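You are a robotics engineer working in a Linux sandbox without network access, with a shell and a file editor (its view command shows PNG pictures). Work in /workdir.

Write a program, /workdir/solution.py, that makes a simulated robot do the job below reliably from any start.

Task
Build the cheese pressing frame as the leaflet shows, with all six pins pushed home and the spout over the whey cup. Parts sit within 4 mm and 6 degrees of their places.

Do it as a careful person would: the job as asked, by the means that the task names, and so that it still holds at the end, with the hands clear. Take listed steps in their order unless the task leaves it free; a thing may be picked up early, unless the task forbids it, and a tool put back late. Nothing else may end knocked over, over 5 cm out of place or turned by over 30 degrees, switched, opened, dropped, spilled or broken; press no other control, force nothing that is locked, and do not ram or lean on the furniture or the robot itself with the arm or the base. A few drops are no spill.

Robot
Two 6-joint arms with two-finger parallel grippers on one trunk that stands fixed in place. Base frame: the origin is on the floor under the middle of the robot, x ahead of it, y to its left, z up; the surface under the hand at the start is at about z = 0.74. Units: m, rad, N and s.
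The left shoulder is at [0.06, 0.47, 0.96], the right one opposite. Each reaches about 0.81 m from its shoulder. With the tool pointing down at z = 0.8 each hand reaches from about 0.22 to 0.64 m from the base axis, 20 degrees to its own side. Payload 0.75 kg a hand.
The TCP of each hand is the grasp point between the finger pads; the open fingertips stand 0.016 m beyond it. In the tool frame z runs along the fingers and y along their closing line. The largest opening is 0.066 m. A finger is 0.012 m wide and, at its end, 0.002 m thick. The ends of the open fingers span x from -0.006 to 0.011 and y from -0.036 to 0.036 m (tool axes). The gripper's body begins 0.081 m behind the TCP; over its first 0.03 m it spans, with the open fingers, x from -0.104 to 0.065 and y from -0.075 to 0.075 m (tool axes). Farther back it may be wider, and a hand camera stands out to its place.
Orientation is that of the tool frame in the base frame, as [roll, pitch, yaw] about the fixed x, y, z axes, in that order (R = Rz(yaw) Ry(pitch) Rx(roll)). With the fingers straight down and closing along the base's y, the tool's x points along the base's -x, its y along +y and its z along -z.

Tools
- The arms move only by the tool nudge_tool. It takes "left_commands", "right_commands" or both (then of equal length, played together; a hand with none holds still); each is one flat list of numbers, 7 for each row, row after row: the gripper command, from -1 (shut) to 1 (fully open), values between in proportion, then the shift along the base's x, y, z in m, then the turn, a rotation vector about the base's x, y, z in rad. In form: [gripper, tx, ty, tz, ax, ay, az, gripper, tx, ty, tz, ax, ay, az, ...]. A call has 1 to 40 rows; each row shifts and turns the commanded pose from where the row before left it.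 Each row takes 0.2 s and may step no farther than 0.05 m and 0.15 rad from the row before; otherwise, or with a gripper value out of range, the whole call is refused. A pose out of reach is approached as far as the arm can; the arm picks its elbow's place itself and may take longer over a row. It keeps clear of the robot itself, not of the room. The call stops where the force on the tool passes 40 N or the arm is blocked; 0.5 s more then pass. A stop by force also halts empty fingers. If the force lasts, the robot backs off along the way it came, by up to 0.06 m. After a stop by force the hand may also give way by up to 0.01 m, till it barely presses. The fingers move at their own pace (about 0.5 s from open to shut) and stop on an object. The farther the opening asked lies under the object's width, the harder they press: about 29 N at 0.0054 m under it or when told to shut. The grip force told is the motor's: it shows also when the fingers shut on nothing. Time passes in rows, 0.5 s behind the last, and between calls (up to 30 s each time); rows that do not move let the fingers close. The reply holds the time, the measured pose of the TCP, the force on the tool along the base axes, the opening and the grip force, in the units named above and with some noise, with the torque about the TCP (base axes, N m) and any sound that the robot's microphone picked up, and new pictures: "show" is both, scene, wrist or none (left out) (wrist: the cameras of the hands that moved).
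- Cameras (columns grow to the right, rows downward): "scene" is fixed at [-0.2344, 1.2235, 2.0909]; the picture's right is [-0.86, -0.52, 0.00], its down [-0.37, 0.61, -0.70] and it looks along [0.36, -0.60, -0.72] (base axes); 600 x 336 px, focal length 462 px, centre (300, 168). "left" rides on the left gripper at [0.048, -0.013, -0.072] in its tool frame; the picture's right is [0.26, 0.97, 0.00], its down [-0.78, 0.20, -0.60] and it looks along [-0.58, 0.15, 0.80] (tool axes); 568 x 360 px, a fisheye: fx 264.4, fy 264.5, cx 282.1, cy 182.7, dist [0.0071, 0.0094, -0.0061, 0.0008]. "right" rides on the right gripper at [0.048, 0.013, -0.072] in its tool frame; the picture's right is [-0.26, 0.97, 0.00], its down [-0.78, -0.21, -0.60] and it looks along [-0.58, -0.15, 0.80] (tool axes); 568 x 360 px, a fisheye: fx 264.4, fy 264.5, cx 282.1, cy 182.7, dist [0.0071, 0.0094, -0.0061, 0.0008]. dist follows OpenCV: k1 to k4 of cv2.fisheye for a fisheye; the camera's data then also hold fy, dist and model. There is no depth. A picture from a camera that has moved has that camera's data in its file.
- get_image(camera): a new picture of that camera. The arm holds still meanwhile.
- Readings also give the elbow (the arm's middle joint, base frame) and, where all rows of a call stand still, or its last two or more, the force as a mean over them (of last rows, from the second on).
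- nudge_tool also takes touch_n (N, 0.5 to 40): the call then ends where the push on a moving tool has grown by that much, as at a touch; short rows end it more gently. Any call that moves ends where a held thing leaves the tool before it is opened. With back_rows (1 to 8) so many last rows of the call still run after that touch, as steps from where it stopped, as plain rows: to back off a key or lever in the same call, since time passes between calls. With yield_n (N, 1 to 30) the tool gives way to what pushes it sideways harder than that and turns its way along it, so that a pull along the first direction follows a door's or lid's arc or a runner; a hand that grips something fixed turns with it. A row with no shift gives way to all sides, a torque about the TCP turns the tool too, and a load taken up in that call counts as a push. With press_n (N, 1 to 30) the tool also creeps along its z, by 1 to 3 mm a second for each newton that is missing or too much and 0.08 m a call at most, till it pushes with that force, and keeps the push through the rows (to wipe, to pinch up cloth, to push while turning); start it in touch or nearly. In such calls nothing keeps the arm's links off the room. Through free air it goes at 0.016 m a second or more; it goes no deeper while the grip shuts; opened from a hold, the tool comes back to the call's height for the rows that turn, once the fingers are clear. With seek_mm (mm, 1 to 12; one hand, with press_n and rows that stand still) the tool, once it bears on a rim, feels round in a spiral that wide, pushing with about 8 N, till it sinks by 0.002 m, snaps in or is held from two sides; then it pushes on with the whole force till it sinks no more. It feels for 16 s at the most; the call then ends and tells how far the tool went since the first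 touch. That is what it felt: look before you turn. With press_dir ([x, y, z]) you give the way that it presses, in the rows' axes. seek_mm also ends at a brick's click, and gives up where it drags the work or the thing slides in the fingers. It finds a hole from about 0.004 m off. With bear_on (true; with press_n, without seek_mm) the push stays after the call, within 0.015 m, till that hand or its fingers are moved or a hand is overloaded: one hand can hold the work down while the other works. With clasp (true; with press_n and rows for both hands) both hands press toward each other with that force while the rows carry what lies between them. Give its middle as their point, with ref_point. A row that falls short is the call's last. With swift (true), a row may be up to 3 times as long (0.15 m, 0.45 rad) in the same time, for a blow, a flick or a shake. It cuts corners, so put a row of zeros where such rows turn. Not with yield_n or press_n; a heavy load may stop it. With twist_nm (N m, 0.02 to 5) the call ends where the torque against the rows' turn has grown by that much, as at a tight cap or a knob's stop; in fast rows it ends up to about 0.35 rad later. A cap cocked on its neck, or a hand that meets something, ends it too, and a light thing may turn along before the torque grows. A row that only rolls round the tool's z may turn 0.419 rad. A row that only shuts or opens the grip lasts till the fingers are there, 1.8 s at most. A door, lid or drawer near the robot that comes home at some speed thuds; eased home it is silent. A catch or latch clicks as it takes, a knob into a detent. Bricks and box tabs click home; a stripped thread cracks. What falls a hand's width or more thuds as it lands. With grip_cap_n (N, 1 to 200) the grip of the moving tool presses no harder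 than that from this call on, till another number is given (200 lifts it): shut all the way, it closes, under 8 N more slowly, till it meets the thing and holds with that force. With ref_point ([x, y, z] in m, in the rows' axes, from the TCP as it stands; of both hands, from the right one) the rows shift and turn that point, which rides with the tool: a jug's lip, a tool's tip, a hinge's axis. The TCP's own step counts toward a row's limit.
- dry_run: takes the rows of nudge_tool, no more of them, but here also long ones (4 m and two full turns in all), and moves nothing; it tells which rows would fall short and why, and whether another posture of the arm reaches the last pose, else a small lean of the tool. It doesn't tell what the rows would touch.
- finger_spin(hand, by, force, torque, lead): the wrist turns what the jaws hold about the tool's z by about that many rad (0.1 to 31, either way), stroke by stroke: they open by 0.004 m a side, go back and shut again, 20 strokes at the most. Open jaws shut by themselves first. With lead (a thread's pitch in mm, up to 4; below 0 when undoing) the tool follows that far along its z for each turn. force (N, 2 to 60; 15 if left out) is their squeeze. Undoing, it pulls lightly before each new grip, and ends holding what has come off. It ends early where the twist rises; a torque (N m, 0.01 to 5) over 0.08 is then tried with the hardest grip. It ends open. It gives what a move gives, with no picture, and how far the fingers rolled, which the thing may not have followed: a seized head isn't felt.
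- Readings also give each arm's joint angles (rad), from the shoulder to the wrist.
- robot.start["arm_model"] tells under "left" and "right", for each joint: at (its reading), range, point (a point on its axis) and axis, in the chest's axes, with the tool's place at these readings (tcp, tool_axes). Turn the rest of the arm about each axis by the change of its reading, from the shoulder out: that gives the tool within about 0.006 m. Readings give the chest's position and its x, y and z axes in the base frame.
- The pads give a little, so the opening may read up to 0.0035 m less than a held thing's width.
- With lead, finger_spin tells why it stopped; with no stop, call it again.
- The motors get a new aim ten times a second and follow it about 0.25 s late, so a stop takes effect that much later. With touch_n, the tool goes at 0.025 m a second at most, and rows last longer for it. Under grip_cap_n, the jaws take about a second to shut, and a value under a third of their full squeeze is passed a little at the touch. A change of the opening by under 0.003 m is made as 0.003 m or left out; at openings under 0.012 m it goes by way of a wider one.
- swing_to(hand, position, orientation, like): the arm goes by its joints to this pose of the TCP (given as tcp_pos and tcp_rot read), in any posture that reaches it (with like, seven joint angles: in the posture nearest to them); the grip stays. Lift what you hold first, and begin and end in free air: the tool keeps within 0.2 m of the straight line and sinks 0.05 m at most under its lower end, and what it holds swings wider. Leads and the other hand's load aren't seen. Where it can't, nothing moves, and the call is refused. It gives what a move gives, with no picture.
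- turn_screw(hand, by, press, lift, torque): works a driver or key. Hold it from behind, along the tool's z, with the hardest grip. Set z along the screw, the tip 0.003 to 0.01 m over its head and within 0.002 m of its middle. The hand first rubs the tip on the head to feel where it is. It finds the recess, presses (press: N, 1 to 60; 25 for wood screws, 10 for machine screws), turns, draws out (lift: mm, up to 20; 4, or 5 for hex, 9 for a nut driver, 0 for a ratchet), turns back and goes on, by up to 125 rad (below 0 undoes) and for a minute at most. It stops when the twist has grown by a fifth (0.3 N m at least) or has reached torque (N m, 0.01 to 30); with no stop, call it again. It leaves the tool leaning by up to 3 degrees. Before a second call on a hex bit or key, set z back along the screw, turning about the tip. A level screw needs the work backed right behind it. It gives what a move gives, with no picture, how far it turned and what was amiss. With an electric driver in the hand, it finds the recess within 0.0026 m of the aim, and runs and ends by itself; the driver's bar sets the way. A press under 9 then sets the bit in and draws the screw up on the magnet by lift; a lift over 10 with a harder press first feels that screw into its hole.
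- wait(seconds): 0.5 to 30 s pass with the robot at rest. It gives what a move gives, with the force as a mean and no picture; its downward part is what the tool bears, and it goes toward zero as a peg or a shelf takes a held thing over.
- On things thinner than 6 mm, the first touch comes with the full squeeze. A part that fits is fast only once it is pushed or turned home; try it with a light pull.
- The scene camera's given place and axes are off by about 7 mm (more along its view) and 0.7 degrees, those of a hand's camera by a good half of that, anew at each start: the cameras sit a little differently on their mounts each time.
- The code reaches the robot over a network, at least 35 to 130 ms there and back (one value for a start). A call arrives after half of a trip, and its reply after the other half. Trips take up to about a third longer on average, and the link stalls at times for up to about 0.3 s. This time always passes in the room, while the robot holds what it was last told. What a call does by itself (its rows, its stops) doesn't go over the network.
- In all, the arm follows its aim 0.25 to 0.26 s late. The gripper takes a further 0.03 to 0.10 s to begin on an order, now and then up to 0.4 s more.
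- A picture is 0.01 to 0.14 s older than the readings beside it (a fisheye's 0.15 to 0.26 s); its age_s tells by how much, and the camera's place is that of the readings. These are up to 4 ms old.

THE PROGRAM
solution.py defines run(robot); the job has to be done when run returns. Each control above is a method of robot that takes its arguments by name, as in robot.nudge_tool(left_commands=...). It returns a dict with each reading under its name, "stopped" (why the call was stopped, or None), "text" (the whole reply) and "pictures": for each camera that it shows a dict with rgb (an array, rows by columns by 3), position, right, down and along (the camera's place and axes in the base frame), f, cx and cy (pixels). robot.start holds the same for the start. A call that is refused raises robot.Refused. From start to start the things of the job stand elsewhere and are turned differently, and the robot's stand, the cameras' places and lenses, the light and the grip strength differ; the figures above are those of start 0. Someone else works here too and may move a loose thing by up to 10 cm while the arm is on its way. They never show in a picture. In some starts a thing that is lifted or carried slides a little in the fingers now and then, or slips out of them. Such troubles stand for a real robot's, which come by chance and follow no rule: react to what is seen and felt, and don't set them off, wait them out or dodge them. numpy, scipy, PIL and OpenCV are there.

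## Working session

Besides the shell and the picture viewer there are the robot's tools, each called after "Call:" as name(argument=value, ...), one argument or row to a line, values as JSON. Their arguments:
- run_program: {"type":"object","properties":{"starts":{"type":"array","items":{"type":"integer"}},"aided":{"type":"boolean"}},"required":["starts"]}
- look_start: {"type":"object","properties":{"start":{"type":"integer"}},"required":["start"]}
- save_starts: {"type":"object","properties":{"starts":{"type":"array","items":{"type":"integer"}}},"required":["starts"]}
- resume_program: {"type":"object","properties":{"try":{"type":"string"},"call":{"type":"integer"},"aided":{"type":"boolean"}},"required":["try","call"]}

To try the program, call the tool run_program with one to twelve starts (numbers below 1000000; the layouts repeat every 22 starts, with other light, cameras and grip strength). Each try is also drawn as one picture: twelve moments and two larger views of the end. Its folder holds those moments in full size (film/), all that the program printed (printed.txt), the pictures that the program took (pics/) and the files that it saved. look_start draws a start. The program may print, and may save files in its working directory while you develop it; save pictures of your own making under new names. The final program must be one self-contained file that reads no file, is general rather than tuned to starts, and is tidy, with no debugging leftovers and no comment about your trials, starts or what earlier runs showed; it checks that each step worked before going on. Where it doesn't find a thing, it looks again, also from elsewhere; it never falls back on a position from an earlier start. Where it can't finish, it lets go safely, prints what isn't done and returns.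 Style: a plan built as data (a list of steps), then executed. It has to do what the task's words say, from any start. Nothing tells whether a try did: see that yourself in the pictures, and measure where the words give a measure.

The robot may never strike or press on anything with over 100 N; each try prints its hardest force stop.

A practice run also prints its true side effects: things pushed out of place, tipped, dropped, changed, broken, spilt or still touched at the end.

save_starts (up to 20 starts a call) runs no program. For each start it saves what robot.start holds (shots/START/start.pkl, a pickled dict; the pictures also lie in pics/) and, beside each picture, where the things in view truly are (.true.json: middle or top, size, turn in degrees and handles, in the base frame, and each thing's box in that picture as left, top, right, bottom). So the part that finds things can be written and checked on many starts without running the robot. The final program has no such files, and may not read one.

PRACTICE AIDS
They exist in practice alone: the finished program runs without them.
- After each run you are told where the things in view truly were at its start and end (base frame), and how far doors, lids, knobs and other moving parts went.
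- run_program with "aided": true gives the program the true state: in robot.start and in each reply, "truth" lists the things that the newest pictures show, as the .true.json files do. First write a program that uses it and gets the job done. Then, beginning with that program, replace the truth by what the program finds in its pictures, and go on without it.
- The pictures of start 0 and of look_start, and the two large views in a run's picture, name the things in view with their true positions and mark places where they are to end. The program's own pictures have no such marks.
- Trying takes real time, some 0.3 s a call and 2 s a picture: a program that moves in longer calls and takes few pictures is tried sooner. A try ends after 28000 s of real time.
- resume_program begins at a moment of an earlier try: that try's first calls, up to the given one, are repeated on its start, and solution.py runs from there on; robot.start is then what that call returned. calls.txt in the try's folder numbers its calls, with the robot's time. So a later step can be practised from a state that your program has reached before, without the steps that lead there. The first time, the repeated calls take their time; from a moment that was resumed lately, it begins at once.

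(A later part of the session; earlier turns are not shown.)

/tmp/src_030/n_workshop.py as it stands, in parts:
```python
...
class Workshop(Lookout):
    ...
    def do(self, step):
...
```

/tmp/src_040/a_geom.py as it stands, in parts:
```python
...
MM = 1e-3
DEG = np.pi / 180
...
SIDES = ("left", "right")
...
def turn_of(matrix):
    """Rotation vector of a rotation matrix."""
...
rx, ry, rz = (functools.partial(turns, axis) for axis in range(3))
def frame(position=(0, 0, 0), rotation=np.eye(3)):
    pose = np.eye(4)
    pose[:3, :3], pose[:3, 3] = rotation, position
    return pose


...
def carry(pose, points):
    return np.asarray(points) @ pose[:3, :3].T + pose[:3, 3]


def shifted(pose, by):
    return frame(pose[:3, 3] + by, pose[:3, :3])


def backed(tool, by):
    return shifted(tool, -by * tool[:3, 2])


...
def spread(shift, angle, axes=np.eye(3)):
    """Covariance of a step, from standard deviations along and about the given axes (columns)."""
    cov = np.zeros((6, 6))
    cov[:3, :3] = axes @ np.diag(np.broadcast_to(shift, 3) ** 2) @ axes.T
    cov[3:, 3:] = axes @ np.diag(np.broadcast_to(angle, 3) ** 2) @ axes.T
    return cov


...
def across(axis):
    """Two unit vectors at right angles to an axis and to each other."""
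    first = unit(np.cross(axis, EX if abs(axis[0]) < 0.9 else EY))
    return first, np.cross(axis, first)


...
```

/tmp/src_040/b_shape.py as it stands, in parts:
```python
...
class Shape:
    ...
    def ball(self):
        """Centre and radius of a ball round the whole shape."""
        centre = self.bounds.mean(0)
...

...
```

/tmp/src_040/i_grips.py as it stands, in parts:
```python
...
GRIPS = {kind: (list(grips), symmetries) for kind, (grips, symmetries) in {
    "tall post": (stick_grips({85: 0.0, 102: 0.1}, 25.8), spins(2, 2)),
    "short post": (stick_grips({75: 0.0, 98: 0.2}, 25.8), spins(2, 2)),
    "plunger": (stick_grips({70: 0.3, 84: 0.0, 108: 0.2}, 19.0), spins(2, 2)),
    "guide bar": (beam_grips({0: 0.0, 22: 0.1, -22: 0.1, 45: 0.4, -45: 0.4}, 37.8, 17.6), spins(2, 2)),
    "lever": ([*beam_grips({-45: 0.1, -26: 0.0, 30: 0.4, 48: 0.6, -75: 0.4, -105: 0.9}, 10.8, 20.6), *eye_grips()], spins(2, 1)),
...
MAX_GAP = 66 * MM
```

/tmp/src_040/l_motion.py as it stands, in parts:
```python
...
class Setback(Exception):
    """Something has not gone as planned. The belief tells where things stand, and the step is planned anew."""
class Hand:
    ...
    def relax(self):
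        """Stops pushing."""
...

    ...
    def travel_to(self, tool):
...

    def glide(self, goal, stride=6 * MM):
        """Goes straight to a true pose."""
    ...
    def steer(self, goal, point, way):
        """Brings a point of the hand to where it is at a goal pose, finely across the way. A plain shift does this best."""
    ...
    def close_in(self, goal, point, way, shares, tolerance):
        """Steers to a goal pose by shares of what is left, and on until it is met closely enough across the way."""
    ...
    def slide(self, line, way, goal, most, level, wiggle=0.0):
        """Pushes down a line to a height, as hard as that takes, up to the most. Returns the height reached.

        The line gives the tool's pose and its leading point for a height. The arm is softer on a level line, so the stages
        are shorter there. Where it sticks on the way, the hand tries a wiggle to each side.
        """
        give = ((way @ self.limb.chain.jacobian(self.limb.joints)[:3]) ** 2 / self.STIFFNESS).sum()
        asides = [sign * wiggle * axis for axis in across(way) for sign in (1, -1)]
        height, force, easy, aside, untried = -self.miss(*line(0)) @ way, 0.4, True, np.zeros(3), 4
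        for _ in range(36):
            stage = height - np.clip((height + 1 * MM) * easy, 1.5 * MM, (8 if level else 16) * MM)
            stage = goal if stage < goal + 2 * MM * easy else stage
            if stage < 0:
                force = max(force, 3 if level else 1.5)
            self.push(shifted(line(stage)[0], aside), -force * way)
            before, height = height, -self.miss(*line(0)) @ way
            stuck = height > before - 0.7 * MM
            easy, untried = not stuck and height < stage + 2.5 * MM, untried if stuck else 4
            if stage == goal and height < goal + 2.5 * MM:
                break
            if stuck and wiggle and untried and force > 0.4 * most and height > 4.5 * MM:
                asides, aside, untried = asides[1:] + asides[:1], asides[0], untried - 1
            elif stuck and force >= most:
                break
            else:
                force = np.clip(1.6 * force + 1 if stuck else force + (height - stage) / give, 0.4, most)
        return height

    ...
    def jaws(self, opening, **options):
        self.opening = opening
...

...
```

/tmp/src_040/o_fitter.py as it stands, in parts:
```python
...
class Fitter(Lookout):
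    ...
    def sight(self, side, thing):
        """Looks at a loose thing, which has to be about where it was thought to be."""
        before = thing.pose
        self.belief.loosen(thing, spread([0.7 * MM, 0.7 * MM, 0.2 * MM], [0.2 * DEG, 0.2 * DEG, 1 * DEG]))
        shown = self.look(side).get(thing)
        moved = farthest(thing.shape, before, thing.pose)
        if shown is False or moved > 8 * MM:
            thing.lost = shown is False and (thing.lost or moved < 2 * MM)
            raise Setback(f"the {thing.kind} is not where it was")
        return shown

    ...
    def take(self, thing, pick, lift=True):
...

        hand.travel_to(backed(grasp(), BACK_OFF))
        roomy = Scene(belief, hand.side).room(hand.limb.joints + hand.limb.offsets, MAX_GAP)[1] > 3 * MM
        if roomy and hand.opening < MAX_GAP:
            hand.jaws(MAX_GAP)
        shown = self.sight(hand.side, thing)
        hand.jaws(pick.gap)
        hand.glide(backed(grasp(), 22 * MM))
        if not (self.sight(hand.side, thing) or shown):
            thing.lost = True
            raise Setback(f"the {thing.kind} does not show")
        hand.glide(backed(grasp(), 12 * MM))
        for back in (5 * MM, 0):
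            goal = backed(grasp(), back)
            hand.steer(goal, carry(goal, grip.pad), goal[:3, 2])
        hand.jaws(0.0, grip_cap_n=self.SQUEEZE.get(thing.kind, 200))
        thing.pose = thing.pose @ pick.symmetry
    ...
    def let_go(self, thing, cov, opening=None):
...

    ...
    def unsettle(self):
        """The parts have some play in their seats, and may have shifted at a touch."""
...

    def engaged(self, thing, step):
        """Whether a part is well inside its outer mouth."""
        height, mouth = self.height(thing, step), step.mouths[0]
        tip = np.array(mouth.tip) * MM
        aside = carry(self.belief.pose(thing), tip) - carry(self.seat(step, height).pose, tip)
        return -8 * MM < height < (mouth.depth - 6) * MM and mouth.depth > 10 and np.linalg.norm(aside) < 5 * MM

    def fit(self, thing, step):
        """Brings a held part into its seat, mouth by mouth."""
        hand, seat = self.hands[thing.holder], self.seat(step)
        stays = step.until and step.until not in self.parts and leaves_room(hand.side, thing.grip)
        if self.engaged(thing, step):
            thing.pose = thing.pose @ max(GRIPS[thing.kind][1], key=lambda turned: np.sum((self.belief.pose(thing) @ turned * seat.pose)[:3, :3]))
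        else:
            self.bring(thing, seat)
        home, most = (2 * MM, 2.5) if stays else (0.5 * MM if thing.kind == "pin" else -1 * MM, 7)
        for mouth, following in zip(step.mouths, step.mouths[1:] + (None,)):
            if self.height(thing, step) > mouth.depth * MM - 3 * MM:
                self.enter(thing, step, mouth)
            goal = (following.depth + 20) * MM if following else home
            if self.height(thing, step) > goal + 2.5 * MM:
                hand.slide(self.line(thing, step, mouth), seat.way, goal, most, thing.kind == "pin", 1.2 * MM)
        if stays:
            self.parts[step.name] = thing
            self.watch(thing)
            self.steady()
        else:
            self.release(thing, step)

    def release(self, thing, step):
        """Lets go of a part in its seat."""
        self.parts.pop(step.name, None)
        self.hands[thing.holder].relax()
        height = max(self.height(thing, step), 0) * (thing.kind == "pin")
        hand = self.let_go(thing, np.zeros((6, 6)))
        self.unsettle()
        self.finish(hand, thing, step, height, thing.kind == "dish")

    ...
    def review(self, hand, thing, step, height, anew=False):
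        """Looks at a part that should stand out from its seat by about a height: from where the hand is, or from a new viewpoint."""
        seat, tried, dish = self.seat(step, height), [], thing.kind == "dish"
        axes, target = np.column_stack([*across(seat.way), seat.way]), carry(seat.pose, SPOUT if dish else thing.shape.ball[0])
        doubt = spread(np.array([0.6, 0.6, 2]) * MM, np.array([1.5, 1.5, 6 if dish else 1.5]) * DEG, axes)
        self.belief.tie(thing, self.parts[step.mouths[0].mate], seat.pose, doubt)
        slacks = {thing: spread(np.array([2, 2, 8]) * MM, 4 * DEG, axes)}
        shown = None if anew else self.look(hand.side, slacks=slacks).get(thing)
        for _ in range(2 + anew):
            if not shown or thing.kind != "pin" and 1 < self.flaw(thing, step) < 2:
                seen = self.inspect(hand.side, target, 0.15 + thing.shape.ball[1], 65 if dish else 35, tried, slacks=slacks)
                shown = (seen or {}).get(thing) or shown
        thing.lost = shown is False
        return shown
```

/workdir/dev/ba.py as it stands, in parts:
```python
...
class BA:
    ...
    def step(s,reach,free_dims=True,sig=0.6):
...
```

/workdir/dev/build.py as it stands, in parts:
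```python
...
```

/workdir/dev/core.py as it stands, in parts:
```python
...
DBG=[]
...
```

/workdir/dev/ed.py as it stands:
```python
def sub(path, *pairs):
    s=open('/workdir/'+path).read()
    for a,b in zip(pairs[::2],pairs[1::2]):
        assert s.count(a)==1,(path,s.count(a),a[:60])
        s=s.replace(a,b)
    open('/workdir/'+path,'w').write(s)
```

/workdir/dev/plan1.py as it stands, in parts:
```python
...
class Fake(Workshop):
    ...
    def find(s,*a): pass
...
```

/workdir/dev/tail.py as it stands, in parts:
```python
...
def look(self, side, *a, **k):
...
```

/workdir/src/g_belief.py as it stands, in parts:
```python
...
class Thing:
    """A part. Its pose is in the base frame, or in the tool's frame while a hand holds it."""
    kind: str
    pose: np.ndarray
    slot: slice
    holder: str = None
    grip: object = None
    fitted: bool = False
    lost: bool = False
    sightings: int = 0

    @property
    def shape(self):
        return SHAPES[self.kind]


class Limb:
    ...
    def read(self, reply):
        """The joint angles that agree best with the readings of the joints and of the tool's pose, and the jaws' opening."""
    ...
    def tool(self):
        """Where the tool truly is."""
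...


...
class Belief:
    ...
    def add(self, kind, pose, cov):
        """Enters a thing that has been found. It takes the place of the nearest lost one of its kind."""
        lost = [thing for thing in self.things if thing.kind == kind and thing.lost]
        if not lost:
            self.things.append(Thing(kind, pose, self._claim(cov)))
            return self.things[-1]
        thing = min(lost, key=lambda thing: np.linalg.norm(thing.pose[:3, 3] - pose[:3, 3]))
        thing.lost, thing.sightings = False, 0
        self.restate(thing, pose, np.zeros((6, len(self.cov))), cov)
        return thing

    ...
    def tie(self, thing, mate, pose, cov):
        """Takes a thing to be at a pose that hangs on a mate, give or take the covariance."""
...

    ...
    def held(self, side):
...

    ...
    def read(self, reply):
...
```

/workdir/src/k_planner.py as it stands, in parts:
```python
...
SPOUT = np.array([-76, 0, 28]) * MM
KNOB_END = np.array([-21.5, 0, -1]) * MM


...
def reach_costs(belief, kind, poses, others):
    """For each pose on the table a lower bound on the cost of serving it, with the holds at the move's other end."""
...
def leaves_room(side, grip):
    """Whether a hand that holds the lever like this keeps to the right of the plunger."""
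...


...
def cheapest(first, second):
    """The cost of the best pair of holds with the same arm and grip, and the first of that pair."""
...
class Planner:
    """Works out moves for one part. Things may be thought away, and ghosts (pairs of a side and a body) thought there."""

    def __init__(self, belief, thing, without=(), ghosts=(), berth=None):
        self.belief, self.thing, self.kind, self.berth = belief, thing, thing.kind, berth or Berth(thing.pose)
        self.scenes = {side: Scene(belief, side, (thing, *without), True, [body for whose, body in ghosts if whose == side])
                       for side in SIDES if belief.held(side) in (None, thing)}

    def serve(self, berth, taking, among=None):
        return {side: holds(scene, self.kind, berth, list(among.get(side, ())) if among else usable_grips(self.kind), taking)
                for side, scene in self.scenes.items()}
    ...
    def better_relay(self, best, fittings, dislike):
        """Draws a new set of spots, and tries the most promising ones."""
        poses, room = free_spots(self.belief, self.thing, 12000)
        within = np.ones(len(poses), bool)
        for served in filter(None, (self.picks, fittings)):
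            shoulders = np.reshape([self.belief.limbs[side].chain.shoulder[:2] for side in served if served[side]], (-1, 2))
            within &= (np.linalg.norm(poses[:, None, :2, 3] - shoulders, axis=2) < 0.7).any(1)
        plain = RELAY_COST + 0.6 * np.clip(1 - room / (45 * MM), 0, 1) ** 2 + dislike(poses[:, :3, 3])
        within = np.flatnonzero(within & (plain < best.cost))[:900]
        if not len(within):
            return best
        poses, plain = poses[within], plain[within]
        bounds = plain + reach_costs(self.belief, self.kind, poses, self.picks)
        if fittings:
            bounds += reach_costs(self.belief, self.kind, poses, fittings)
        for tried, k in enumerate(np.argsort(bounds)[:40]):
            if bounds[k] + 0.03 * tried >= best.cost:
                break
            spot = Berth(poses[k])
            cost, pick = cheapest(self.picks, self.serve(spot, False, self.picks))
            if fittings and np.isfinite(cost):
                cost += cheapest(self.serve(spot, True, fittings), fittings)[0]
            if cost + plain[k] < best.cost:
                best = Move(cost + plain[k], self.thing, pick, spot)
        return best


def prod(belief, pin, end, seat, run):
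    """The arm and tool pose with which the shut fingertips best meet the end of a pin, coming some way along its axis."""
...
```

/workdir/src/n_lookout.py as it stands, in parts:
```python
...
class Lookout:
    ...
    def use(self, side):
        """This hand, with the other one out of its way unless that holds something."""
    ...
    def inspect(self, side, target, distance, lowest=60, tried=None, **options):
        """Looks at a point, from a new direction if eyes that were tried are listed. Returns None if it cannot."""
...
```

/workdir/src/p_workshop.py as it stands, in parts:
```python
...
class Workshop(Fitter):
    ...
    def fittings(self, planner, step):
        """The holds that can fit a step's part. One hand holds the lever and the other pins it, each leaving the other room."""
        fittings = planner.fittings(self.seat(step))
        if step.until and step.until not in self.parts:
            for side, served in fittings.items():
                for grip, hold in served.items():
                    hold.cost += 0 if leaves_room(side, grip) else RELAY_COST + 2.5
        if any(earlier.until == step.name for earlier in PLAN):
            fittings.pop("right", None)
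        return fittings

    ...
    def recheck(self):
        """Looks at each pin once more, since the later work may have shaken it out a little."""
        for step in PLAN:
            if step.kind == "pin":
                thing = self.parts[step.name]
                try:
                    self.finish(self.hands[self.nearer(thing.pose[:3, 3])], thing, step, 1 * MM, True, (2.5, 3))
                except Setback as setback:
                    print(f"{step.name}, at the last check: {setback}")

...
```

```bash
cd /workdir && sed -n 255,309p src/h_finder.py; sed -n 1,12p src/i_grips.py; cat src/e_parts.py | sed -n 1,163p
```

```text
            if found is None or found.extent < 12:
                break
            whole, fill, _ = self.colouring(kind, nudged(pose, found.step), screens)
            surprise = found.step @ np.linalg.solve(prior + slack, found.step)
            if found.weakest > 0.3 and surprise < 40 and (fill > 0.08 or whole < 0.3 or not loose):
                fits.append((found.agreement - 0.06 * slack.any(), found, slack))
            verdict = False if whole >= 0.8 or loose and found.extent > 60 and found.agreement < 0.22 else None
            if fits and fits[-1][0] > 0.62 or loose and verdict is None:
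                break
        merit, found, slack = max(fits, key=lambda one: one[0], default=(0, None, None))
        if merit < (0.46 if thing.holder or len(slacks) > 2 else 0.54):
            return verdict
        belief.loosen(thing, slack)
        self.learn(thing, found)
        return True

    def track_all(self, slacks):
        """Fits all things, the large and sure ones first, and returns what track() says of each."""
        things = [thing for thing in self.belief.things if not thing.lost]
        things.sort(key=lambda thing: (thing.kind != "base", thing in slacks, -thing.shape.ball[1]))
        return {thing: self.track(thing, slacks.get(thing)) for thing in things}

    def candidates(self, overhead, kind):
        belief, screens = self.belief, self.screens()
        for pose in overhead.propose(kind, 2 * kind.count + 1):
            if belief.occupied(kind.name, pose):
                continue
            camera = belief.doubt(belief.camera_slopes(self.side, pose[:3, 3]))
            found = fit(self.view, Body(kind.shape, pose), camera + kind.doubt(30 * MM), screens, belief.rng,
                        camera + kind.doubt(2.5 * MM))
            if found and found.extent > 14:
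                whole, fill, spill = self.colouring(kind, nudged(pose, found.step), screens)
                merit = found.agreement - 1.5 * max(0.62 - found.weakest, 0) - max(0.45 - fill, 0) - 0.25 * max(spill - 0.4, 0) * (kind.name not in FIXED)
                yield Candidate(kind, pose, found, whole, merit)

    def discover(self, names, merit=0.66, whole=0.96):
        """Looks for missing things of these kinds and adds those that show clearly."""
        belief = self.belief
        self.refresh()
        names = [name for name in names if belief.missing(name)]
        overhead = Overhead(self) if names else None
        found = [one for name in names for one in self.candidates(overhead, KINDS[name])]
        claimed = []
        for one in sorted(found, key=lambda one: -(one.merit - 0.5) * one.found.extent):
            name = one.kind.name
            if one.merit < merit - 0.08 or not belief.missing(name) or belief.occupied(name, one.pose, claimed):
                continue
            plain = one.whole >= whole and self.well_placed(one.pose, one.kind.shape)
            if one.merit > merit and (one.whole > 0.6 if name in FIXED else plain):
                thing = belief.add(name, one.start, one.kind.doubt(30 * MM))
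                self.learn(thing, one.found)
            else:
                claimed.append(Body(one.kind.shape, one.pose))
                belief.hints.append(one)
        self.refresh()


# ---------------------------------------------------------------- grips

@dataclass(eq=False)
class Grip:
    """A way to hold a part. A makeshift one is only good for setting the part down elsewhere."""
    tool: np.ndarray        # the tool's pose in the part's frame
    pad: np.ndarray         # where the pads touch, in the tool's frame
    width: float
    cost: float
    makeshift: bool = False


# ---------------------------------------------------------------- the parts, each in its frame as assembled

def holes(shape, half, z, radius=3.7, y=0.0):
    for sign in (1, -1):
        shape.circle((sign * half, y, z), EX, radius)


def fork(shape, half, z0, z1, hole):
    for sign in (1, -1):
        shape.box((half - 6.05) / 2, half, z0, z1, x=sign * (half + 6.05) / 2)
    holes(shape, half, hole)


def base_shape():
    shape = Shape(3)
    shape.box(64.5, 119.5, 0, 20)
    for y in (85, -85):
        shape.prism((16.5, 16.5, 20, 0, y), (16.5, 16.5, 56, 0, y))
        shape.square(13.3, 13.3, 56, y=y)
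        holes(shape, 16.5, 42, y=y)
        for sign in (1, -1):
            shape.solid(1.6, 16.5, 20, 56, sign * 14.9, y)
            shape.solid(16.5, 1.6, 20, 56, 0, y + sign * 14.9)
            shape.circle((sign * 50, y / 85 * 105, 21), EZ, 7.8)
            shape.disc(20, 25.5, 5, x=sign * 50, y=y / 85 * 105, ends=(False, False), sides=False)
    shape.disc(20, 26, 54.1, 51.3, sides=False)
    shape.box(31.5, 30, 0, 3, x=-95.8)
    shape.disc(3, 9, 24.3, 22.4, x=-96.7, sides=False)
    return shape


def post_shape(tall):
    shape = Shape()
    for x, y, _ in shape.square(12.3, 12.3, 0.2):
        shape.line((x, y, 0), (x * 1.05, y * 1.05, 12))
        shape.line((x * 1.05, y * 1.05, 12), (x * 1.05, y * 1.05, 114.8))
    shape.square(12.9, 12.9, 114.8)
    shape.solid(12.3, 12.3, 0, 12)
    shape.solid(12.9, 12.9, 12, 114.8)
    holes(shape, 12.9, 22)
    holes(shape, 10.6, 142.2)
    shape.box(10.6, 10.6, 114.8, 168.5 if tall else 151.6)
    if tall:
        fork(shape, 10.6, 168.5, 194.6, 180.6)
    else:
        shape.square(10.1, 10.1, 154.8)
        shape.solid(10.1, 10.1, 151, 154.8)
    return shape


def bar_shape():
    shape = Shape()
    shape.prism((18.9, 109.6, 0.2), (18.9, 109.6, 17.6))
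    start = -109.6
    for y, half in ((-85, 11.5), (0, 10.45), (85, 11.5)):
        shape.prism((half, half, 0.2, 0, y), (half, half, 17.6, 0, y))
        for sign in (1, -1):
            shape.solid((18.9 - half) / 2, half + 1, 0.2, 17.6, sign * (18.9 + half) / 2, y)
        shape.solid(18.9, (y - half - start) / 2, 0.2, 17.6, y=(y - half + start) / 2)
        start = y + half
    shape.solid(18.9, (109.6 - start) / 2, 0.2, 17.6, y=(109.6 + start) / 2)
    return shape


def plunger_shape():
    shape = Shape()
    shape.box(9.4, 9.4, 0.1, 93)
    fork(shape, 9.7, 93, 118.8, 104)
    return shape


def lever_shape():
    shape = Shape()
    shape.box(5.4, 117.4, 0, 20.6, y=-17.6)
    shape.disc(0, 20.6, 16, 5.4, y=-150.2)
    for y in (0, 85):
        holes(shape, 5.4, 10.8, y=y)
    return shape


def pin_shape():
    shape = Shape(1.5)
    shape.tube((-19.4, 0, 0), (0, 0, 0), 7.9)
    shape.tube((-21.9, 0, 0), (-19.4, 0, 0), 5.4, ends=(True, False), sides=False)
    shape.tube((0, 0, 0), (36.5, 0, 0), 3.05, ends=(False, False))
    shape.outline((36.5, 0, 0), (40, 0, 0), 3.05, 1.4)
    shape.tube((36.5, 0, 0), (40, 0, 0), 1.4, ends=(False, True), sides=False)
    return shape


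def dish_shape():
    shape = Shape(3)
    shape.disc(0, 19.4, 50, 46.4, ends=(False, True))
    shape.circle((0, 0, 0), EZ, 50)
    shape.disc(0, 4, 47, ends=(False, False), sides=False)
    shape.disc(4, 8.2, 41.2, 39.3, ends=(False, True), sides=False)
    for y in (7.7, -7.7):
        shape.line((-47, y, 28), (-86, y, 28))
        shape.line((-50, y, 20), (-86, y, 20))
        shape.line((-86, y, 20), (-86, y, 28))
        shape.solid(19.5, 0.8, 20, 28, -66.5, y * 0.9)
    shape.line((-86, -7.7, 21), (-86, 7.7, 21))
    shape.solid(19.5, 7.7, 20, 22, -66.5)
    return shape


def round_shape(spacing, *discs):
    """Stacked discs (bottom, top, radius, bore); a negative bore marks a filling, of which only the top shows."""
    shape = Shape(spacing)
    for z0, z1, radius, bore in discs:
        shape.disc(z0, z1, radius, max(bore, 0), ends=(bore >= 0, True), sides=bore >= 0)
    return shape


def rack_shape():
    shape = Shape(3)
    shape.box(34.9, 150.4, 0, 6)
    shape.disc(6, 29.5, 11, 6, y=-131.2, ends=(False, True))
    for y in 134.2 - 43.3 * np.arange(6):
        for x, half_y, top in ((22.2, 7, 27), (-7, 7, 27), (-26, 3, 16)):
            shape.solid(2.5, half_y, 6, top, x, y)
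    return shape


def leaflet_shape():
    shape = Shape(6)
    corners = [(0, 210, 3), (0, -210, 3), (148, -210, 260), (148, 210, 260)]
    for k in range(4):
        shape.line(corners[k - 1], corners[k])
    shape.hull([(x + 1, y, z) for x, y, z in corners] + [(185, 210, 0), (185, -210, 0)])
    return shape


def robot_shape():
    """What an arm keeps clear of, seen from its shoulder: its pillar, and the beam that carries both arms."""
    shape = Shape(50)
    shape.disc(-220, 40, 95)
    shape.box(102, 125, -300, -50)
    shape.box(128, 1000, -300, -117)
    return shape


def block_shape(half_x, half_y, top, x, y):
    shape = Shape(20)
    shape.box(half_x, half_y, 0, top, x=x, y=y)
    return shape


SHAPES = {
    "neighbour": block_shape(200, 150, 280, 200, -150), "steadying hand": block_shape(90, 140, 220, 0, -160),
    "robot": robot_shape(), "leaflet": leaflet_shape(), "base": base_shape(), "pin rest": rack_shape(),
    "tall post": post_shape(True), "short post": post_shape(False), "guide bar": bar_shape(),
    "plunger": plunger_shape(), "lever": lever_shape(), "pin": pin_shape(), "dish": dish_shape(),
    "cup": round_shape(2, (0, 31.2, 21.7, 18.3), (0, 3, 18.3, -1)),
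    "mould": round_shape(3, (0, 59.9, 38.1, 34.3), (0, 41.9, 34.3, -1)),
    "follower": round_shape(2, (0, 7.2, 33.4, 0), (7.2, 30, 15.7, 0)),
    "peg": round_shape(1.5, (0, 15.2, 5.1, 0), (15.2, 19, 14.8, 0), (19, 80.5, 5.2, 0)),
    "large weight": round_shape(2, (0, 16, 27, 6.2)), "middling weight": round_shape(2, (0, 16, 22, 6.2)),
    "small weight": round_shape(2, (0, 16, 17, 6.2)),
}
FIXED = ("base", "pin rest")
```

```bash
cd /workdir && cp -r src /tmp/src_042 && cat > /tmp/e1.py <<'EOF'
import sys; sys.path.insert(0,'dev')
from ed import sub
sub('src/k_planner.py',
'''    """Works out moves for one part. Things may be thought away, and ghosts (pairs of a side and a body) thought there."""
''','''    """Works out moves for one part. Things may be thought away, and ghosts (pairs of a side and a body) there once it is fitted."""
''',
'''                       for side in SIDES if belief.held(side) in (None, thing)}

    def serve''','''                       for side in SIDES if belief.held(side) in (None, thing)}
        self.now = Planner(belief, thing, without, (), berth) if ghosts else self

    def serve''',
'''        within = np.ones(len(poses), bool)
        for served in filter(None, (self.picks, fittings)):''','''        within, picks = np.ones(len(poses), bool), self.now.picks
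        for served in filter(None, (picks, fittings)):''',
'''reach_costs(self.belief, self.kind, poses, self.picks)''','''reach_costs(self.belief, self.kind, poses, picks)''',
'''cheapest(self.picks, self.serve(spot, False, self.picks))''','''cheapest(picks, self.now.serve(spot, False, picks))''',
'''KNOB_END = np.array([-21.5, 0, -1]) * MM
''','''KNOB_END = np.array([-21.5, 0, -2]) * MM
SAG = frame([0, 0, -0.5 * MM], ry(-2.5 * DEG))      # of a pin in its hole, under the weight of its knob
TIP = frame([0, 0, 0.5 * MM], rx(9 * DEG))          # of the lever in its forks, while no pin holds it
''')
sub('src/l_motion.py',
'''                force = max(force, 3 if level else 1.5)''','''                force = max(force, min(most, 3 if level else 1.5))''')
sub('src/g_belief.py',
'''        thing.lost, thing.sightings = False, 0''','''        thing.lost, thing.fitted, thing.sightings = False, False, 0''',
'''    """A part. Its pose is in the base frame, or in the tool's frame while a hand holds it."""''',
'''    """A part. Its pose is in the base frame, or in the tool's frame while a hand holds it. A fitted one rests on its mates."""''')
s=open('src/o_fitter.py').read()
a=s.index('    def release(self'); 
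s=s[:a]+'''    def unpinned(self, step):
        """Whether a step's part would tip if it were let go now."""
        return step.until is not None and step.until not in self.parts

    def release(self, thing, step):
        """Lets go of a part in its seat."""
        self.parts.pop(step.name, None)
        self.hands[thing.holder].relax()
        height = max(self.height(thing, step), 0) * (thing.kind == "pin")
        hand = self.let_go(thing, np.zeros((6, 6)))
        self.unsettle()
        thing.fitted = True
        if self.unpinned(step):
            self.review(hand, thing, step, 0, True)
        else:
            self.finish(hand, thing, step, height, thing.kind in ("dish", "lever"))

    def finish(self, hand, thing, step, height, anew, pokes=((1.6, 1), (2.5, 7), (3, 1))):
        """Makes sure that a part is in its seat. A pin that stands out by more than a limit (mm) is poked with the force beside it."""
        sure = self.review(hand, thing, step, height, anew)
        for limit, force in pokes:
            if thing.kind == "pin" and self.engaged(thing, step) and (not sure or self.height(thing, step) > limit * MM):
                self.review(self.poke(thing, step, force), thing, step, 1 * MM)
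                sure = True
        if self.flaw(thing, step) > 1:
            raise Setback(f"the {thing.kind} is not in its place")
        self.parts[step.name] = thing

    def poke(self, thing, step, force):
        """Pushes a pin home by its knob, with the fingers shut."""
        seat, out = self.seat(step), max(self.height(thing, step), 0)
        end = carry(seat.pose, KNOB_END)
        side, home = prod(self.belief, thing, end, seat, out + 14 * MM)
        if side is None:
            raise Setback("no fingertip can get at the pin")
        hand = self.use(side)

        def line(height):
            return shifted(home, height * seat.way), end + height * seat.way

        hand.jaws(0.0)
        hand.travel_to(line(out + 14 * MM)[0])
        self.look(side)
        hand.close_in(*line(out + 4 * MM), seat.way, (0.6, 1), 1.5 * MM)
        hand.slide(line, seat.way, -(2 + force) * MM, force, True)
        hand.relax()
        hand.steer(*line(10 * MM), seat.way)
        hand.glide(backed(hand.limb.tool(), 40 * MM))
        hand.jaws(0.5 * MAX_GAP)
        self.unsettle()
        return hand

    def flaw(self, thing, step):
        """How far a part is from its seat, as a share of what will do."""
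        seat, centre = self.seat(step).pose @ (SAG if thing.kind == "pin" else np.eye(4)), thing.shape.ball[0]
        angle = turn_of(thing.pose[:3, :3] @ seat[:3, :3].T)
        if len(GRIPS[thing.kind][1]) > 2:
            angle = np.cross(angle, seat[:3, 0 if thing.kind == "pin" else 2])
        shift = np.linalg.norm(carry(thing.pose, centre) - carry(seat, centre))
        return max(shift / (3.5 * MM), np.linalg.norm(angle) / ((7 if thing.kind == "pin" else 4) * DEG))

    def review(self, hand, thing, step, height, anew=False):
        """Looks at a part that should stand out from its seat by about a height: from where the hand is, or from a new viewpoint.

        If it is not to be seen there, it is searched for on the table.
        """
        seat, tried, dish, tipping = self.seat(step, height), [], thing.kind == "dish", self.unpinned(step)
        pose = seat.pose @ (SAG if thing.kind == "pin" else TIP if tipping else np.eye(4))
        axes, target = np.column_stack([*across(seat.way), seat.way]), carry(pose, SPOUT if dish else thing.shape.ball[0])
        doubt = spread(np.array([0.6, 0.6, 2]) * MM, np.array([1.5, 1.5, 6 if dish else 1.5]) * DEG, axes)
        self.belief.tie(thing, self.parts[step.mouths[0].mate], pose, doubt + tipping * spread((0, 2 * MM, 0), (4 * DEG, 0, 0)))
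        slack = spread(np.array([2, 2, 8]) * MM, 4 * DEG, axes)
        shown = None if anew else self.look(hand.side, slacks={thing: slack}).get(thing)
        for count in range(2 + anew):
            if not shown or thing.kind != "pin" and not tipping and 1 < self.flaw(thing, step) < 2:
                lowest = 65 if dish else 35
                seen = self.inspect(hand.side, target, 0.15 + thing.shape.ball[1], lowest, tried, slacks={thing: (1 + count) * slack})
                shown = (seen or {}).get(thing) or shown or (seen or {}).get(thing, shown)
        if shown is False:
            thing.lost = True
            self.find(thing.kind)
            if not thing.lost:
                raise Setback(f"the {thing.kind} has dropped out of its place")
            thing.lost = False
            print(f"{step.name}: it does not show clearly in its place, and lies nowhere else")
        return shown
'''
open('src/o_fitter.py','w').write(s)
sub('src/o_fitter.py',
'''        if shown is False or moved > 8 * MM:''','''        if shown is False and not thing.fitted or moved > 8 * MM:''',
'''        if not (self.sight(hand.side, thing) or shown):''','''        if not (self.sight(hand.side, thing) or shown or thing.fitted):''',
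'''        aside = carry(self.belief.pose(thing), tip) - carry(self.seat(step, height).pose, tip)
''','''        seat = self.seat(step, height)
        aside = np.cross(carry(self.belief.pose(thing), tip) - carry(seat.pose, tip), seat.way)
''',
'''        stays = step.until and step.until not in self.parts and leaves_room(hand.side, thing.grip)''',
'''        stays = self.unpinned(step) and leaves_room(hand.side, thing.grip)''')
sub('src/p_workshop.py',
'''        if step.until and step.until not in self.parts:
            for side''','''        if self.unpinned(step):
            for side''',
'''            if step.until and step.until not in self.parts:
                ghosts''','''            if self.unpinned(step):
                ghosts''',
'''1 * MM, True, (2.5, 3))''','''1 * MM, True, ((2.2, 1), (3, 7)))''')
EOF
python /tmp/e1.py && python dev/build.py && grep -n "shown = (seen" src/o_fitter.py; cat dev/plan1.py | head -70; grep -h "^calls" runs/03[4789]*/printed.txt runs/041*/printed.txt | cut -c1-120
```

```text
279:                shown = (seen or {}).get(thing) or shown or (seen or {}).get(thing, shown)
# offline plan-level flow with teleporting skills
from plan0 import *
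class Fake(Workshop):
    def __init__(s,b): s.belief=b; s.parts={'base':b.of_kind('base')[0]}; s.hands={}; s.out=[]
    def find(s,*a): pass
    def recover(s): s.out.append('!!')
    def next_move(s,step):
        m=super().next_move(step); s.m=m; return m
    def take(s,t,pick,lift=True):
        t.pose=inverse(pick.grip.tool); t.holder=pick.side; t.grip=pick.grip; s.out.append(f"{t.kind[:2]}{pick.side[0].upper()}{'>' if s.m.spot else ''}{s.m.cost:.1f}")
    def put(s,t,spot): t.pose=spot.pose; t.holder=None; s.belief.lay_pins()
    def fit(s,t,step):
        seat=s.seat(step)
        if step.until and leaves_room(t.holder,t.grip):
            l=s.belief.limbs[t.holder]; l.joints=l.chain.solve(seat.pose@t.grip.tool)[0]-l.offsets; l.gap=0.01; s.parts[step.name]=t; s.out.append(f'(y{t.grip.tool[1,3]*1e3:.0f},z{t.grip.tool[1,2]:.1f},x{t.grip.tool[1,0]:.1f})')
        elif step.until: t.holder=None; t.pose=seat.pose@frame([0,0,0.0017],rx(0.17)); s.out.append('tip')
        else: s.release(t,step)
    def release(s,t,step): t.holder=None; t.pose=s.seat(step).pose; t.fitted=True; s.parts[step.name]=t
if __name__=='__main__':
  for n in map(int,sys.argv[1:]):
    b=full(n); s=Fake(b); s.TRIES=5; t0=time.time()
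    try:
        with contextlib.redirect_stdout(None): s.work()
    except Hopeless as e: s.out.append(str(e))
    print(n,' '.join(s.out),round(time.time()-t0),flush=True)
calls 847 pics 60 real 1224 s, in calls 1079 s; lever@529 lever@552 lever@567 lever@568 lever@569 lever@570 lever@571 le
calls 516 pics 107 real 1513 s, in calls 1322 s; shortpost@35 tallpost@65 rightsock@94 leftsocke@143 cup@181 dish@211 di
calls 912 pics 192 real 2139 s, in calls 1869 s; shortpost@40 tallpost@71 tallpost@94 rightsock@122 leftsocke@162 leftso
calls 206 pics 48 real 579 s, in calls 476 s; shortpost@41 tallpost@71 rightsock@102 leftsocke@148 cup@204 cup@204 cup@2
calls 591 pics 249 real 1788 s, in calls 1629 s; shortpost@77 tallpost@108 tallpost@122 tallpost@132 tallpost@208 tallpo
calls 677 pics 1 real 39 s, in calls 33 s; 
```

```bash
cd /workdir && cat > /tmp/e2.py <<'EOF'
import sys; sys.path.insert(0,'dev')
from ed import sub
sub('src/o_fitter.py',
'''                lowest = 65 if dish else 35
                seen = self.inspect(hand.side, target, 0.15 + thing.shape.ball[1], lowest, tried, slacks={thing: (1 + count) * slack})
                shown = (seen or {}).get(thing) or shown or (seen or {}).get(thing, shown)
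''','''                seen = self.inspect(hand.side, target, 0.15 + thing.shape.ball[1], 65 if dish else 35, tried,
                                    slacks={thing: (1 + count) * slack})
                if not shown and (seen or {}).get(thing) is not None:
                    shown = seen[thing]
''')
EOF
python /tmp/e2.py && python dev/build.py && cd dev && (OMP_NUM_THREADS=1 timeout 500 python plan1.py 40 24 > /tmp/p1a.txt 2>&1 & OMP_NUM_THREADS=1 timeout 500 python plan1.py 23 41 > /tmp/p1b.txt 2>&1; wait); cat /tmp/p1a.txt /tmp/p1b.txt
```

```text
40 shL0.2 taL1.2 piR0.4 piL0.8 piL>2.7 cuL0.4 diR>3.3 diL1.0 moR>1.8 moL0.0 foL0.5 guL0.0 piL0.1 piL2.1 plL0.4 piR>4.8 piR>2.8 leL>3.2 leR1.2 (y-79,z0.7,x-0.7) piL0.7 piR0.2 peL0.1 laR0.2 miR0.9 smR0.9 121
24 shL0.9 taL0.0 piR1.0 piR>2.2 piL0.5 cuL0.4 peL>5.8 diR>2.6 diL0.6 moR>1.8 moL0.1 foR>2.3 foL0.5 guL0.0 piR1.8 piL2.4 plL0.4 leL>4.4 leR1.9 (y-153,z0.5,x-0.6) piL1.9 piL>2.1 piL0.0 peL0.1 laL0.2 miR1.7 smR1.7 57
23 shL0.7 taL>2.8 taL0.0 piL0.2 piR>1.7 piL0.1 cuL0.4 diR>3.6 diR1.9 moR2.6 foL0.5 guL1.7 piR0.1 piR>1.7 piL0.1 plL0.4 piR>2.1 leL>5.1 leR1.6 (y-151,z0.3,x-0.7) piL0.1 piR>2.5 piL0.1 peR0.1 laR0.2 miR1.0 smR1.0 44
41 shL0.2 taL0.7 piR0.1 piL1.5 cuL0.4 diR>6.2 diR3.9 moR>1.9 moL0.0 foL0.5 guL0.0 piR0.3 piL1.9 plL0.4 piR>3.6 leL>3.1 leR1.3 (y-108,z0.6,x-0.8) piL1.1 piR2.6 peR0.1 laR0.2 miR0.9 smR0.9 67
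```

Call:
run_program(
  starts=[68],
)

```text
start 68: the program ran to its end; ended at 2222 s after 667 calls; force stops 0; side effects: none; picture: runs/043_start68/film.png
truly, at the start (base frame, m): tall post middle [0.606, 0.474, 0.753], turned 91.0 degrees; short post middle [0.56, 0.532, 0.753], turned 90.0 degrees; spouted dish middle [0.573, -0.068, 0.754], turned -10.0 degrees; baby cheese mould middle [0.611, -0.221, 0.77], turned -92.0 degrees; blue follower middle [0.387, -0.328, 0.755], turned -49.0 degrees; guide bar middle [0.495, 0.478, 0.749], turned -84.0 degrees; forked plunger middle [0.392, 0.46, 0.75], turned -96.0 degrees; press lever middle [0.589, 0.212, 0.751], turned -95.0 degrees; weight peg middle [0.464, -0.003, 0.78], turned 136.0 degrees; knobbed pin middle [0.286, 0.0, 0.752], turned -127.0 degrees; knobbed pin middle [0.246, -0.117, 0.748], turned -42.0 degrees; knobbed pin middle [0.419, 0.075, 0.761], turned -125.0 degrees; knobbed pin middle [0.487, -0.253, 0.748], turned -45.0 degrees; knobbed pin middle [0.501, -0.18, 0.753], turned 65.0 degrees; knobbed pin middle [0.454, -0.09, 0.761], turned 10.0 degrees; large iron weight middle [0.438, -0.07, 0.748], turned -84.0 degrees
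truly, at the end (base frame, m): tall post middle [0.48, 0.115, 0.857], turned 90.0 degrees; short post middle [0.557, 0.532, 0.753], turned 87.0 degrees; spouted dish middle [0.573, -0.068, 0.754], turned -10.0 degrees; baby cheese mould middle [0.611, -0.221, 0.77], turned -92.0 degrees; blue follower middle [0.387, -0.328, 0.755], turned -49.0 degrees; guide bar middle [0.495, 0.478, 0.749], turned -84.0 degrees; forked plunger middle [0.392, 0.46, 0.75], turned -96.0 degrees; press lever middle [0.589, 0.212, 0.751], turned -95.0 degrees; weight peg middle [0.464, -0.003, 0.78], turned 136.0 degrees; knobbed pin middle [0.286, 0.0, 0.752], turned -127.0 degrees; knobbed pin middle [0.246, -0.117, 0.748], turned -42.0 degrees; knobbed pin middle [0.419, 0.075, 0.761], turned -125.0 degrees; knobbed pin middle [0.487, -0.253, 0.748], turned -45.0 degrees; knobbed pin middle [0.501, -0.18, 0.753], turned 65.0 degrees; knobbed pin middle [0.454, -0.09, 0.761], turned 10.0 degrees; large iron weight middle [0.438, -0.07, 0.748], turned -84.0 degrees
tall post: there is no way to bring the tall post
tall post: there is no way to bring the tall post
tall post: there is no way to bring the tall post
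tall post: there is no way to bring the tall post
tall post: there is no way to bring the tall post
tall post: there is no way to bring the tall post
tall post: there is no way to bring the tall post
tall post: there is no way to bring the tall post
HOPELESS the tall post could not be fitted
calls 667 pics 269 real 1867 s, in calls 1672 s; shortpost@160 tallpost@197 tallpost@257 tallpost@312 tallpost@370 tallpost@431 tallpost@494 tallpost@551 tallpost@606
```

```bash
cd /workdir; grep -n "look\|STEP\|survey" runs/043_start68/trace.txt | head -90 | cut -c1-170
```

```text
1:0 survey 
2:3  look l 0 NEW base dtool [ 2.9  3.8 -0.7]
3:5  look l 1 NEW short post NEW plunger NEW cup NEW pin dtool [ 1.9 -1.1  2.1]
4:7  look l 4 NEW lever NEW pin rest dtool [ 0.7 -0.1  0.1]
5:9  look l 7 dtool [ 0.6 -0.8  0.6]
6:11  look l 3 dtool [ 0.2 -0.3 -0.1]
7:13  look l 1 dtool [ 0.  -0.5 -0.3]
8:15  look l 5 dtool [-0.  -0.5 -0.3]
9:17  look l 5 dtool [-0.1  0.3 -0. ]
10:21  look r 0 dtool [-2.3  8.   4.4]
11:23  look r 6 NEW pin NEW pin dtool [-1.8  0.5  0.5]
12:25  look r 8 NEW dish NEW mould NEW large weight NEW middling weight NEW pin NEW small weight dtool [ 0.5  0.1 -0.5]
13:27  look r 7 NEW follower NEW pin NEW pin dtool [-0.1  0.2  0.3]
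14:29  look r 8 dtool [ 0.6 -0.6 -0.5]
15:31  look r 10 dtool [ 0.4 -0.   0.3]
16:33  look r 15 dtool [-0.3  0.2  0. ]
17:35  look r 6 dtool [0.1 0.2 0.4]
18:38  look l 4 NEW guide bar dtool [ 0.4 -0.  -0.2]
19:41  look r 12 NEW peg dtool [ 0.4  0.7 -0.3]
20:44  look l 5 dtool [ 0.4  0.3 -0.3]
21:47  look r 13 dtool [ 0.3  0.  -0.6]
22:50  look l 9 dtool [ 1.2 -0.4  0.4]
23:52  look l 13 dtool [ 1.1 -0.2  0.2]
24:54  look l 8 dtool [ 0.8 -0.2  0. ]
25:56  look l 6 dtool [ 0.8  0.  -0.3]
26:58  look l 7 dtool [ 0.4 -0.3 -0.6]
27:60  look l 13 dtool [ 0.3 -0.7 -0.2]
28:65  look r 14 dtool [ 0.5  0.3 -0. ]
29:67  look r 14 dtool [0.2 0.6 0.1]
30:69  look r 9 dtool [-0.2 -0.4  0.1]
31:71  look r 5 dtool [ 0.3  0.3 -0.1]
32:73  look r 8 dtool [0.1 0.5 0.4]
33:75  look r 13 dtool [-0.3  1.   1.1]
34:79  look l 11 dtool [ 1.1 -0.6  0.1]
35:81  look l 6 dtool [ 0.6 -0.1  0.3]
36:83  look l 11 dtool [ 1.  -1.  -0.1]
37:85  look l 11 dtool [ 0.6 -0.2  0.3]
38:88  look l 14 dtool [ 0.7 -0.6 -0.3]
39:90  look l 15 dtool [ 0.9 -0.4  0.6]
40:94  look r 16 dtool [0.3 0.8 0.3]
41:96  look r 11 dtool [ 0.2 -0.   0.5]
42:98  look r 5 dtool [-0.3  0.  -0.1]
43:100  look r 14 -guide bar dtool [-0.1  0.2  0.1]
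44:102  look r 15 dtool [-0.2  0.3  0.3]
45:104  look r 11 dtool [-0.9  0.7  0.3]
46:108  look l 9 dtool [ 0.8 -0.4  0.1]
47:110  look l 10 dtool [0.7 0.1 0.2]
48:112  look l 11 dtool [ 0.6 -0.7 -0.3]
49:114  look l 12 dtool [ 0.7  0.1 -0.4]
50:116  look l 7 dtool [ 0.4 -0.7 -0.2]
51:118  look l 12 dtool [ 0.3 -0.5  0.4]
52:123  look r 14 dtool [ 0.9  0.5 -0.3]
53:125  look r 5 dtool [0.2 0.1 0.5]
54:127  look r 4 dtool [-0.4 -0.4 -0.3]
55:129  look r 3 dtool [ 0.1  0.2 -0.3]
56:131  look r 7 dtool [ 0.5  0.4 -0. ]
57:133  look r 13 dtool [-0.2  0.9  0.5]
58:137  look l 12 dtool [ 0.8 -0.7  0.2]
59:139  look l 9 dtool [ 0.2 -0.1  0.5]
60:141  look l 7 dtool [ 0.4  0.  -0.1]
61:143  look l 6 dtool [ 0.6 -0.   0.2]
62:145  look l 9 dtool [ 0.3  0.2 -0. ]
63:147  look l 11 dtool [ 0.7 -0.8 -0.3]
64:151  look r 13 dtool [ 0.2  0.5 -0.1]
65:154  look r 12 -lever dtool [-0.5 -0.3  0.2]
66:156  look r 1 dtool [0.4 0.3 0.6]
67:158  look r 8 dtool [ 0.1 -0.5 -0.9]
68:160  look r 14 dtool [-0.6  0.7 -0.1]
69:160 ==== STEP short post call 160
73:164  look l 8 dtool [ 0.5 -0.2  0.1]
76:167  look l 5 -mould dtool [ 0.3 -0.9  0.2]
82:173  look l 4 -mould held:True dtool [ 0.2 -0.3  0.1] dheld [ 1.4  0.4 -0.1  0.3  0.2 -0.4]
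86:176   look l 9 held:True dtool [ 0.7 -0.6  0.1] dheld [-0.4 -0.3 -0.5 -0.2 -0.3  0.3]
89:178   look l 9 held:True dtool [ 1.  -0.   0.5] dheld [-0.1 -0.1 -0.3 -0.  -0.2  0. ]
97:186   look l 8 held:True dtool [ 0.9 -0.4 -0.1] dheld [-1.3  0.3 -1.8 -0.2 -1.4 -0. ]
109:197   look l 11 dtool [ 0.7 -0.2  0.3]
111:197 ==== STEP tall post call 197
113:200 look l 15 dtool [ 0.5 -0.1  0.3]
114:204 look r 15 dtool [-0.   0.2  0. ]
115:207 look l 6 dtool [ 0.7 -0.   0.7]
116:209 look l 4 dtool [ 0.7 -0.6 -0.4]
117:211 look l 4 dtool [ 0.4 -0.2 -0.3]
118:213 look l 7 dtool [ 0.2  0.1 -0.2]
119:215 look l 14 dtool [ 0.6 -0.7  0.7]
120:220 look r 13 dtool [ 0.4 -0.2 -0.3]
121:222 look r 14 dtool [ 0.1 -0.   0.3]
122:224 look r 7 dtool [ 0.  -0.4 -0.3]
123:226 look r 5 dtool [-0.2  0.   0. ]
124:228 look r 10 dtool [0.2 0.8 0.1]
125:230 look r 15 dtool [-0.4  0.9  0.2]
```

View /workdir/runs/043_start68/film.png

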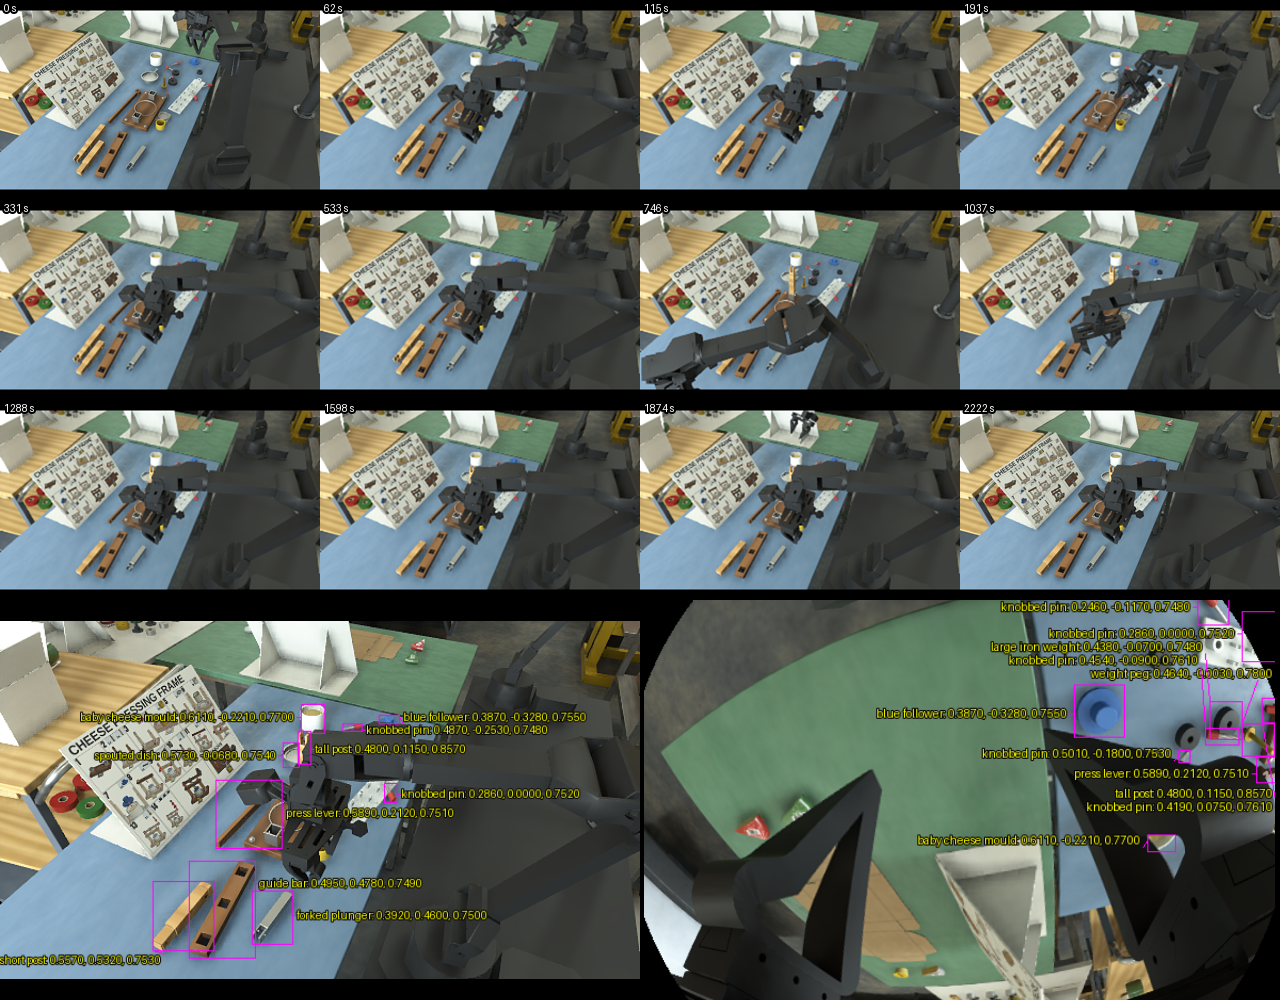

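```bash
cd /workdir && cat dev/why.py; python dev/lg.py 043 5 7 9 11 both s=0.9 c=2 >/dev/null; python dev/why.py 043 "short post" 5 7 9 11 13 2>&1 | tail -20; python dev/why.py 043 "tall post" 5 7 9 11 13 2>&1 | tail -20
```

```text
# why.py RUN kind call... : replays track() for the nearest thing of a kind
from lg import *
import core
np.set_printoptions(precision=1,suppress=True)
L=log(sys.argv[1]); kind=sys.argv[2].replace('_',' '); ims=[]
for c in map(int,sys.argv[3:]):
    shop=belief_at(L,c); b=shop.belief; side=snap(L,c)['side']; shot=Shot(b,side,pic(L,c))
    th=min((t for t in b.things if t.kind==kind),key=lambda t:np.linalg.norm(b.pose(t)[:3,3]-b.limbs[side].tool()[:3,3]))
    for t in sorted(b.things,key=lambda t:-t.shape.ball[1]):
        if t is not th and not t.lost: shot.track(t)
    pose=b.pose(th); shot.refresh(th); prior=b.doubt(b.slopes(th)-b.camera_slopes(side,pose[:3,3])); sc=shot.screens(th)
    for slack in (0,spread(2*MM,3*DEG)):
        f=fit(shot.view,Body(th.shape,pose),prior+slack,sc,b.rng)
        if f is None: print(c,None); continue
        print(c,'agree %.2f weakest %.2f extent %.0f surprise %.1f'%(f.agreement,f.weakest,f.extent,f.step@np.linalg.solve(prior+slack,f.step)),np.round(shot.colouring(KINDS[kind],nudged(pose,f.step),sc),2).tolist(),f.step*[1e3,1e3,1e3,57,57,57],np.sqrt(np.diag(prior))*[1e3,1e3,1e3,57,57,57])
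        P=nudged(pose,f.step); px=shot.view.project(carry(P,th.shape.ball[0])); B=[Body(th.shape,P)]
        ims.append(np.ascontiguousarray(draw(shot.view,B,B+sc,scale=1.5,crop=(px[0]-130,px[1]-100,260,200),gamma=0.85)))
sheet(ims,'v/a.png',min(4,len(ims)),list(range(len(ims))))
Traceback (most recent call last):
  File "/workdir/dev/why.py", line 8, in <module>
    th=min((t for t in b.things if t.kind==kind),key=lambda t:np.linalg.norm(b.pose(t)[:3,3]-b.limbs[side].tool()[:3,3]))
ValueError: min() iterable argument is empty
Traceback (most recent call last):
  File "/workdir/dev/why.py", line 8, in <module>
    th=min((t for t in b.things if t.kind==kind),key=lambda t:np.linalg.norm(b.pose(t)[:3,3]-b.limbs[side].tool()[:3,3]))
ValueError: min() iterable argument is empty
```

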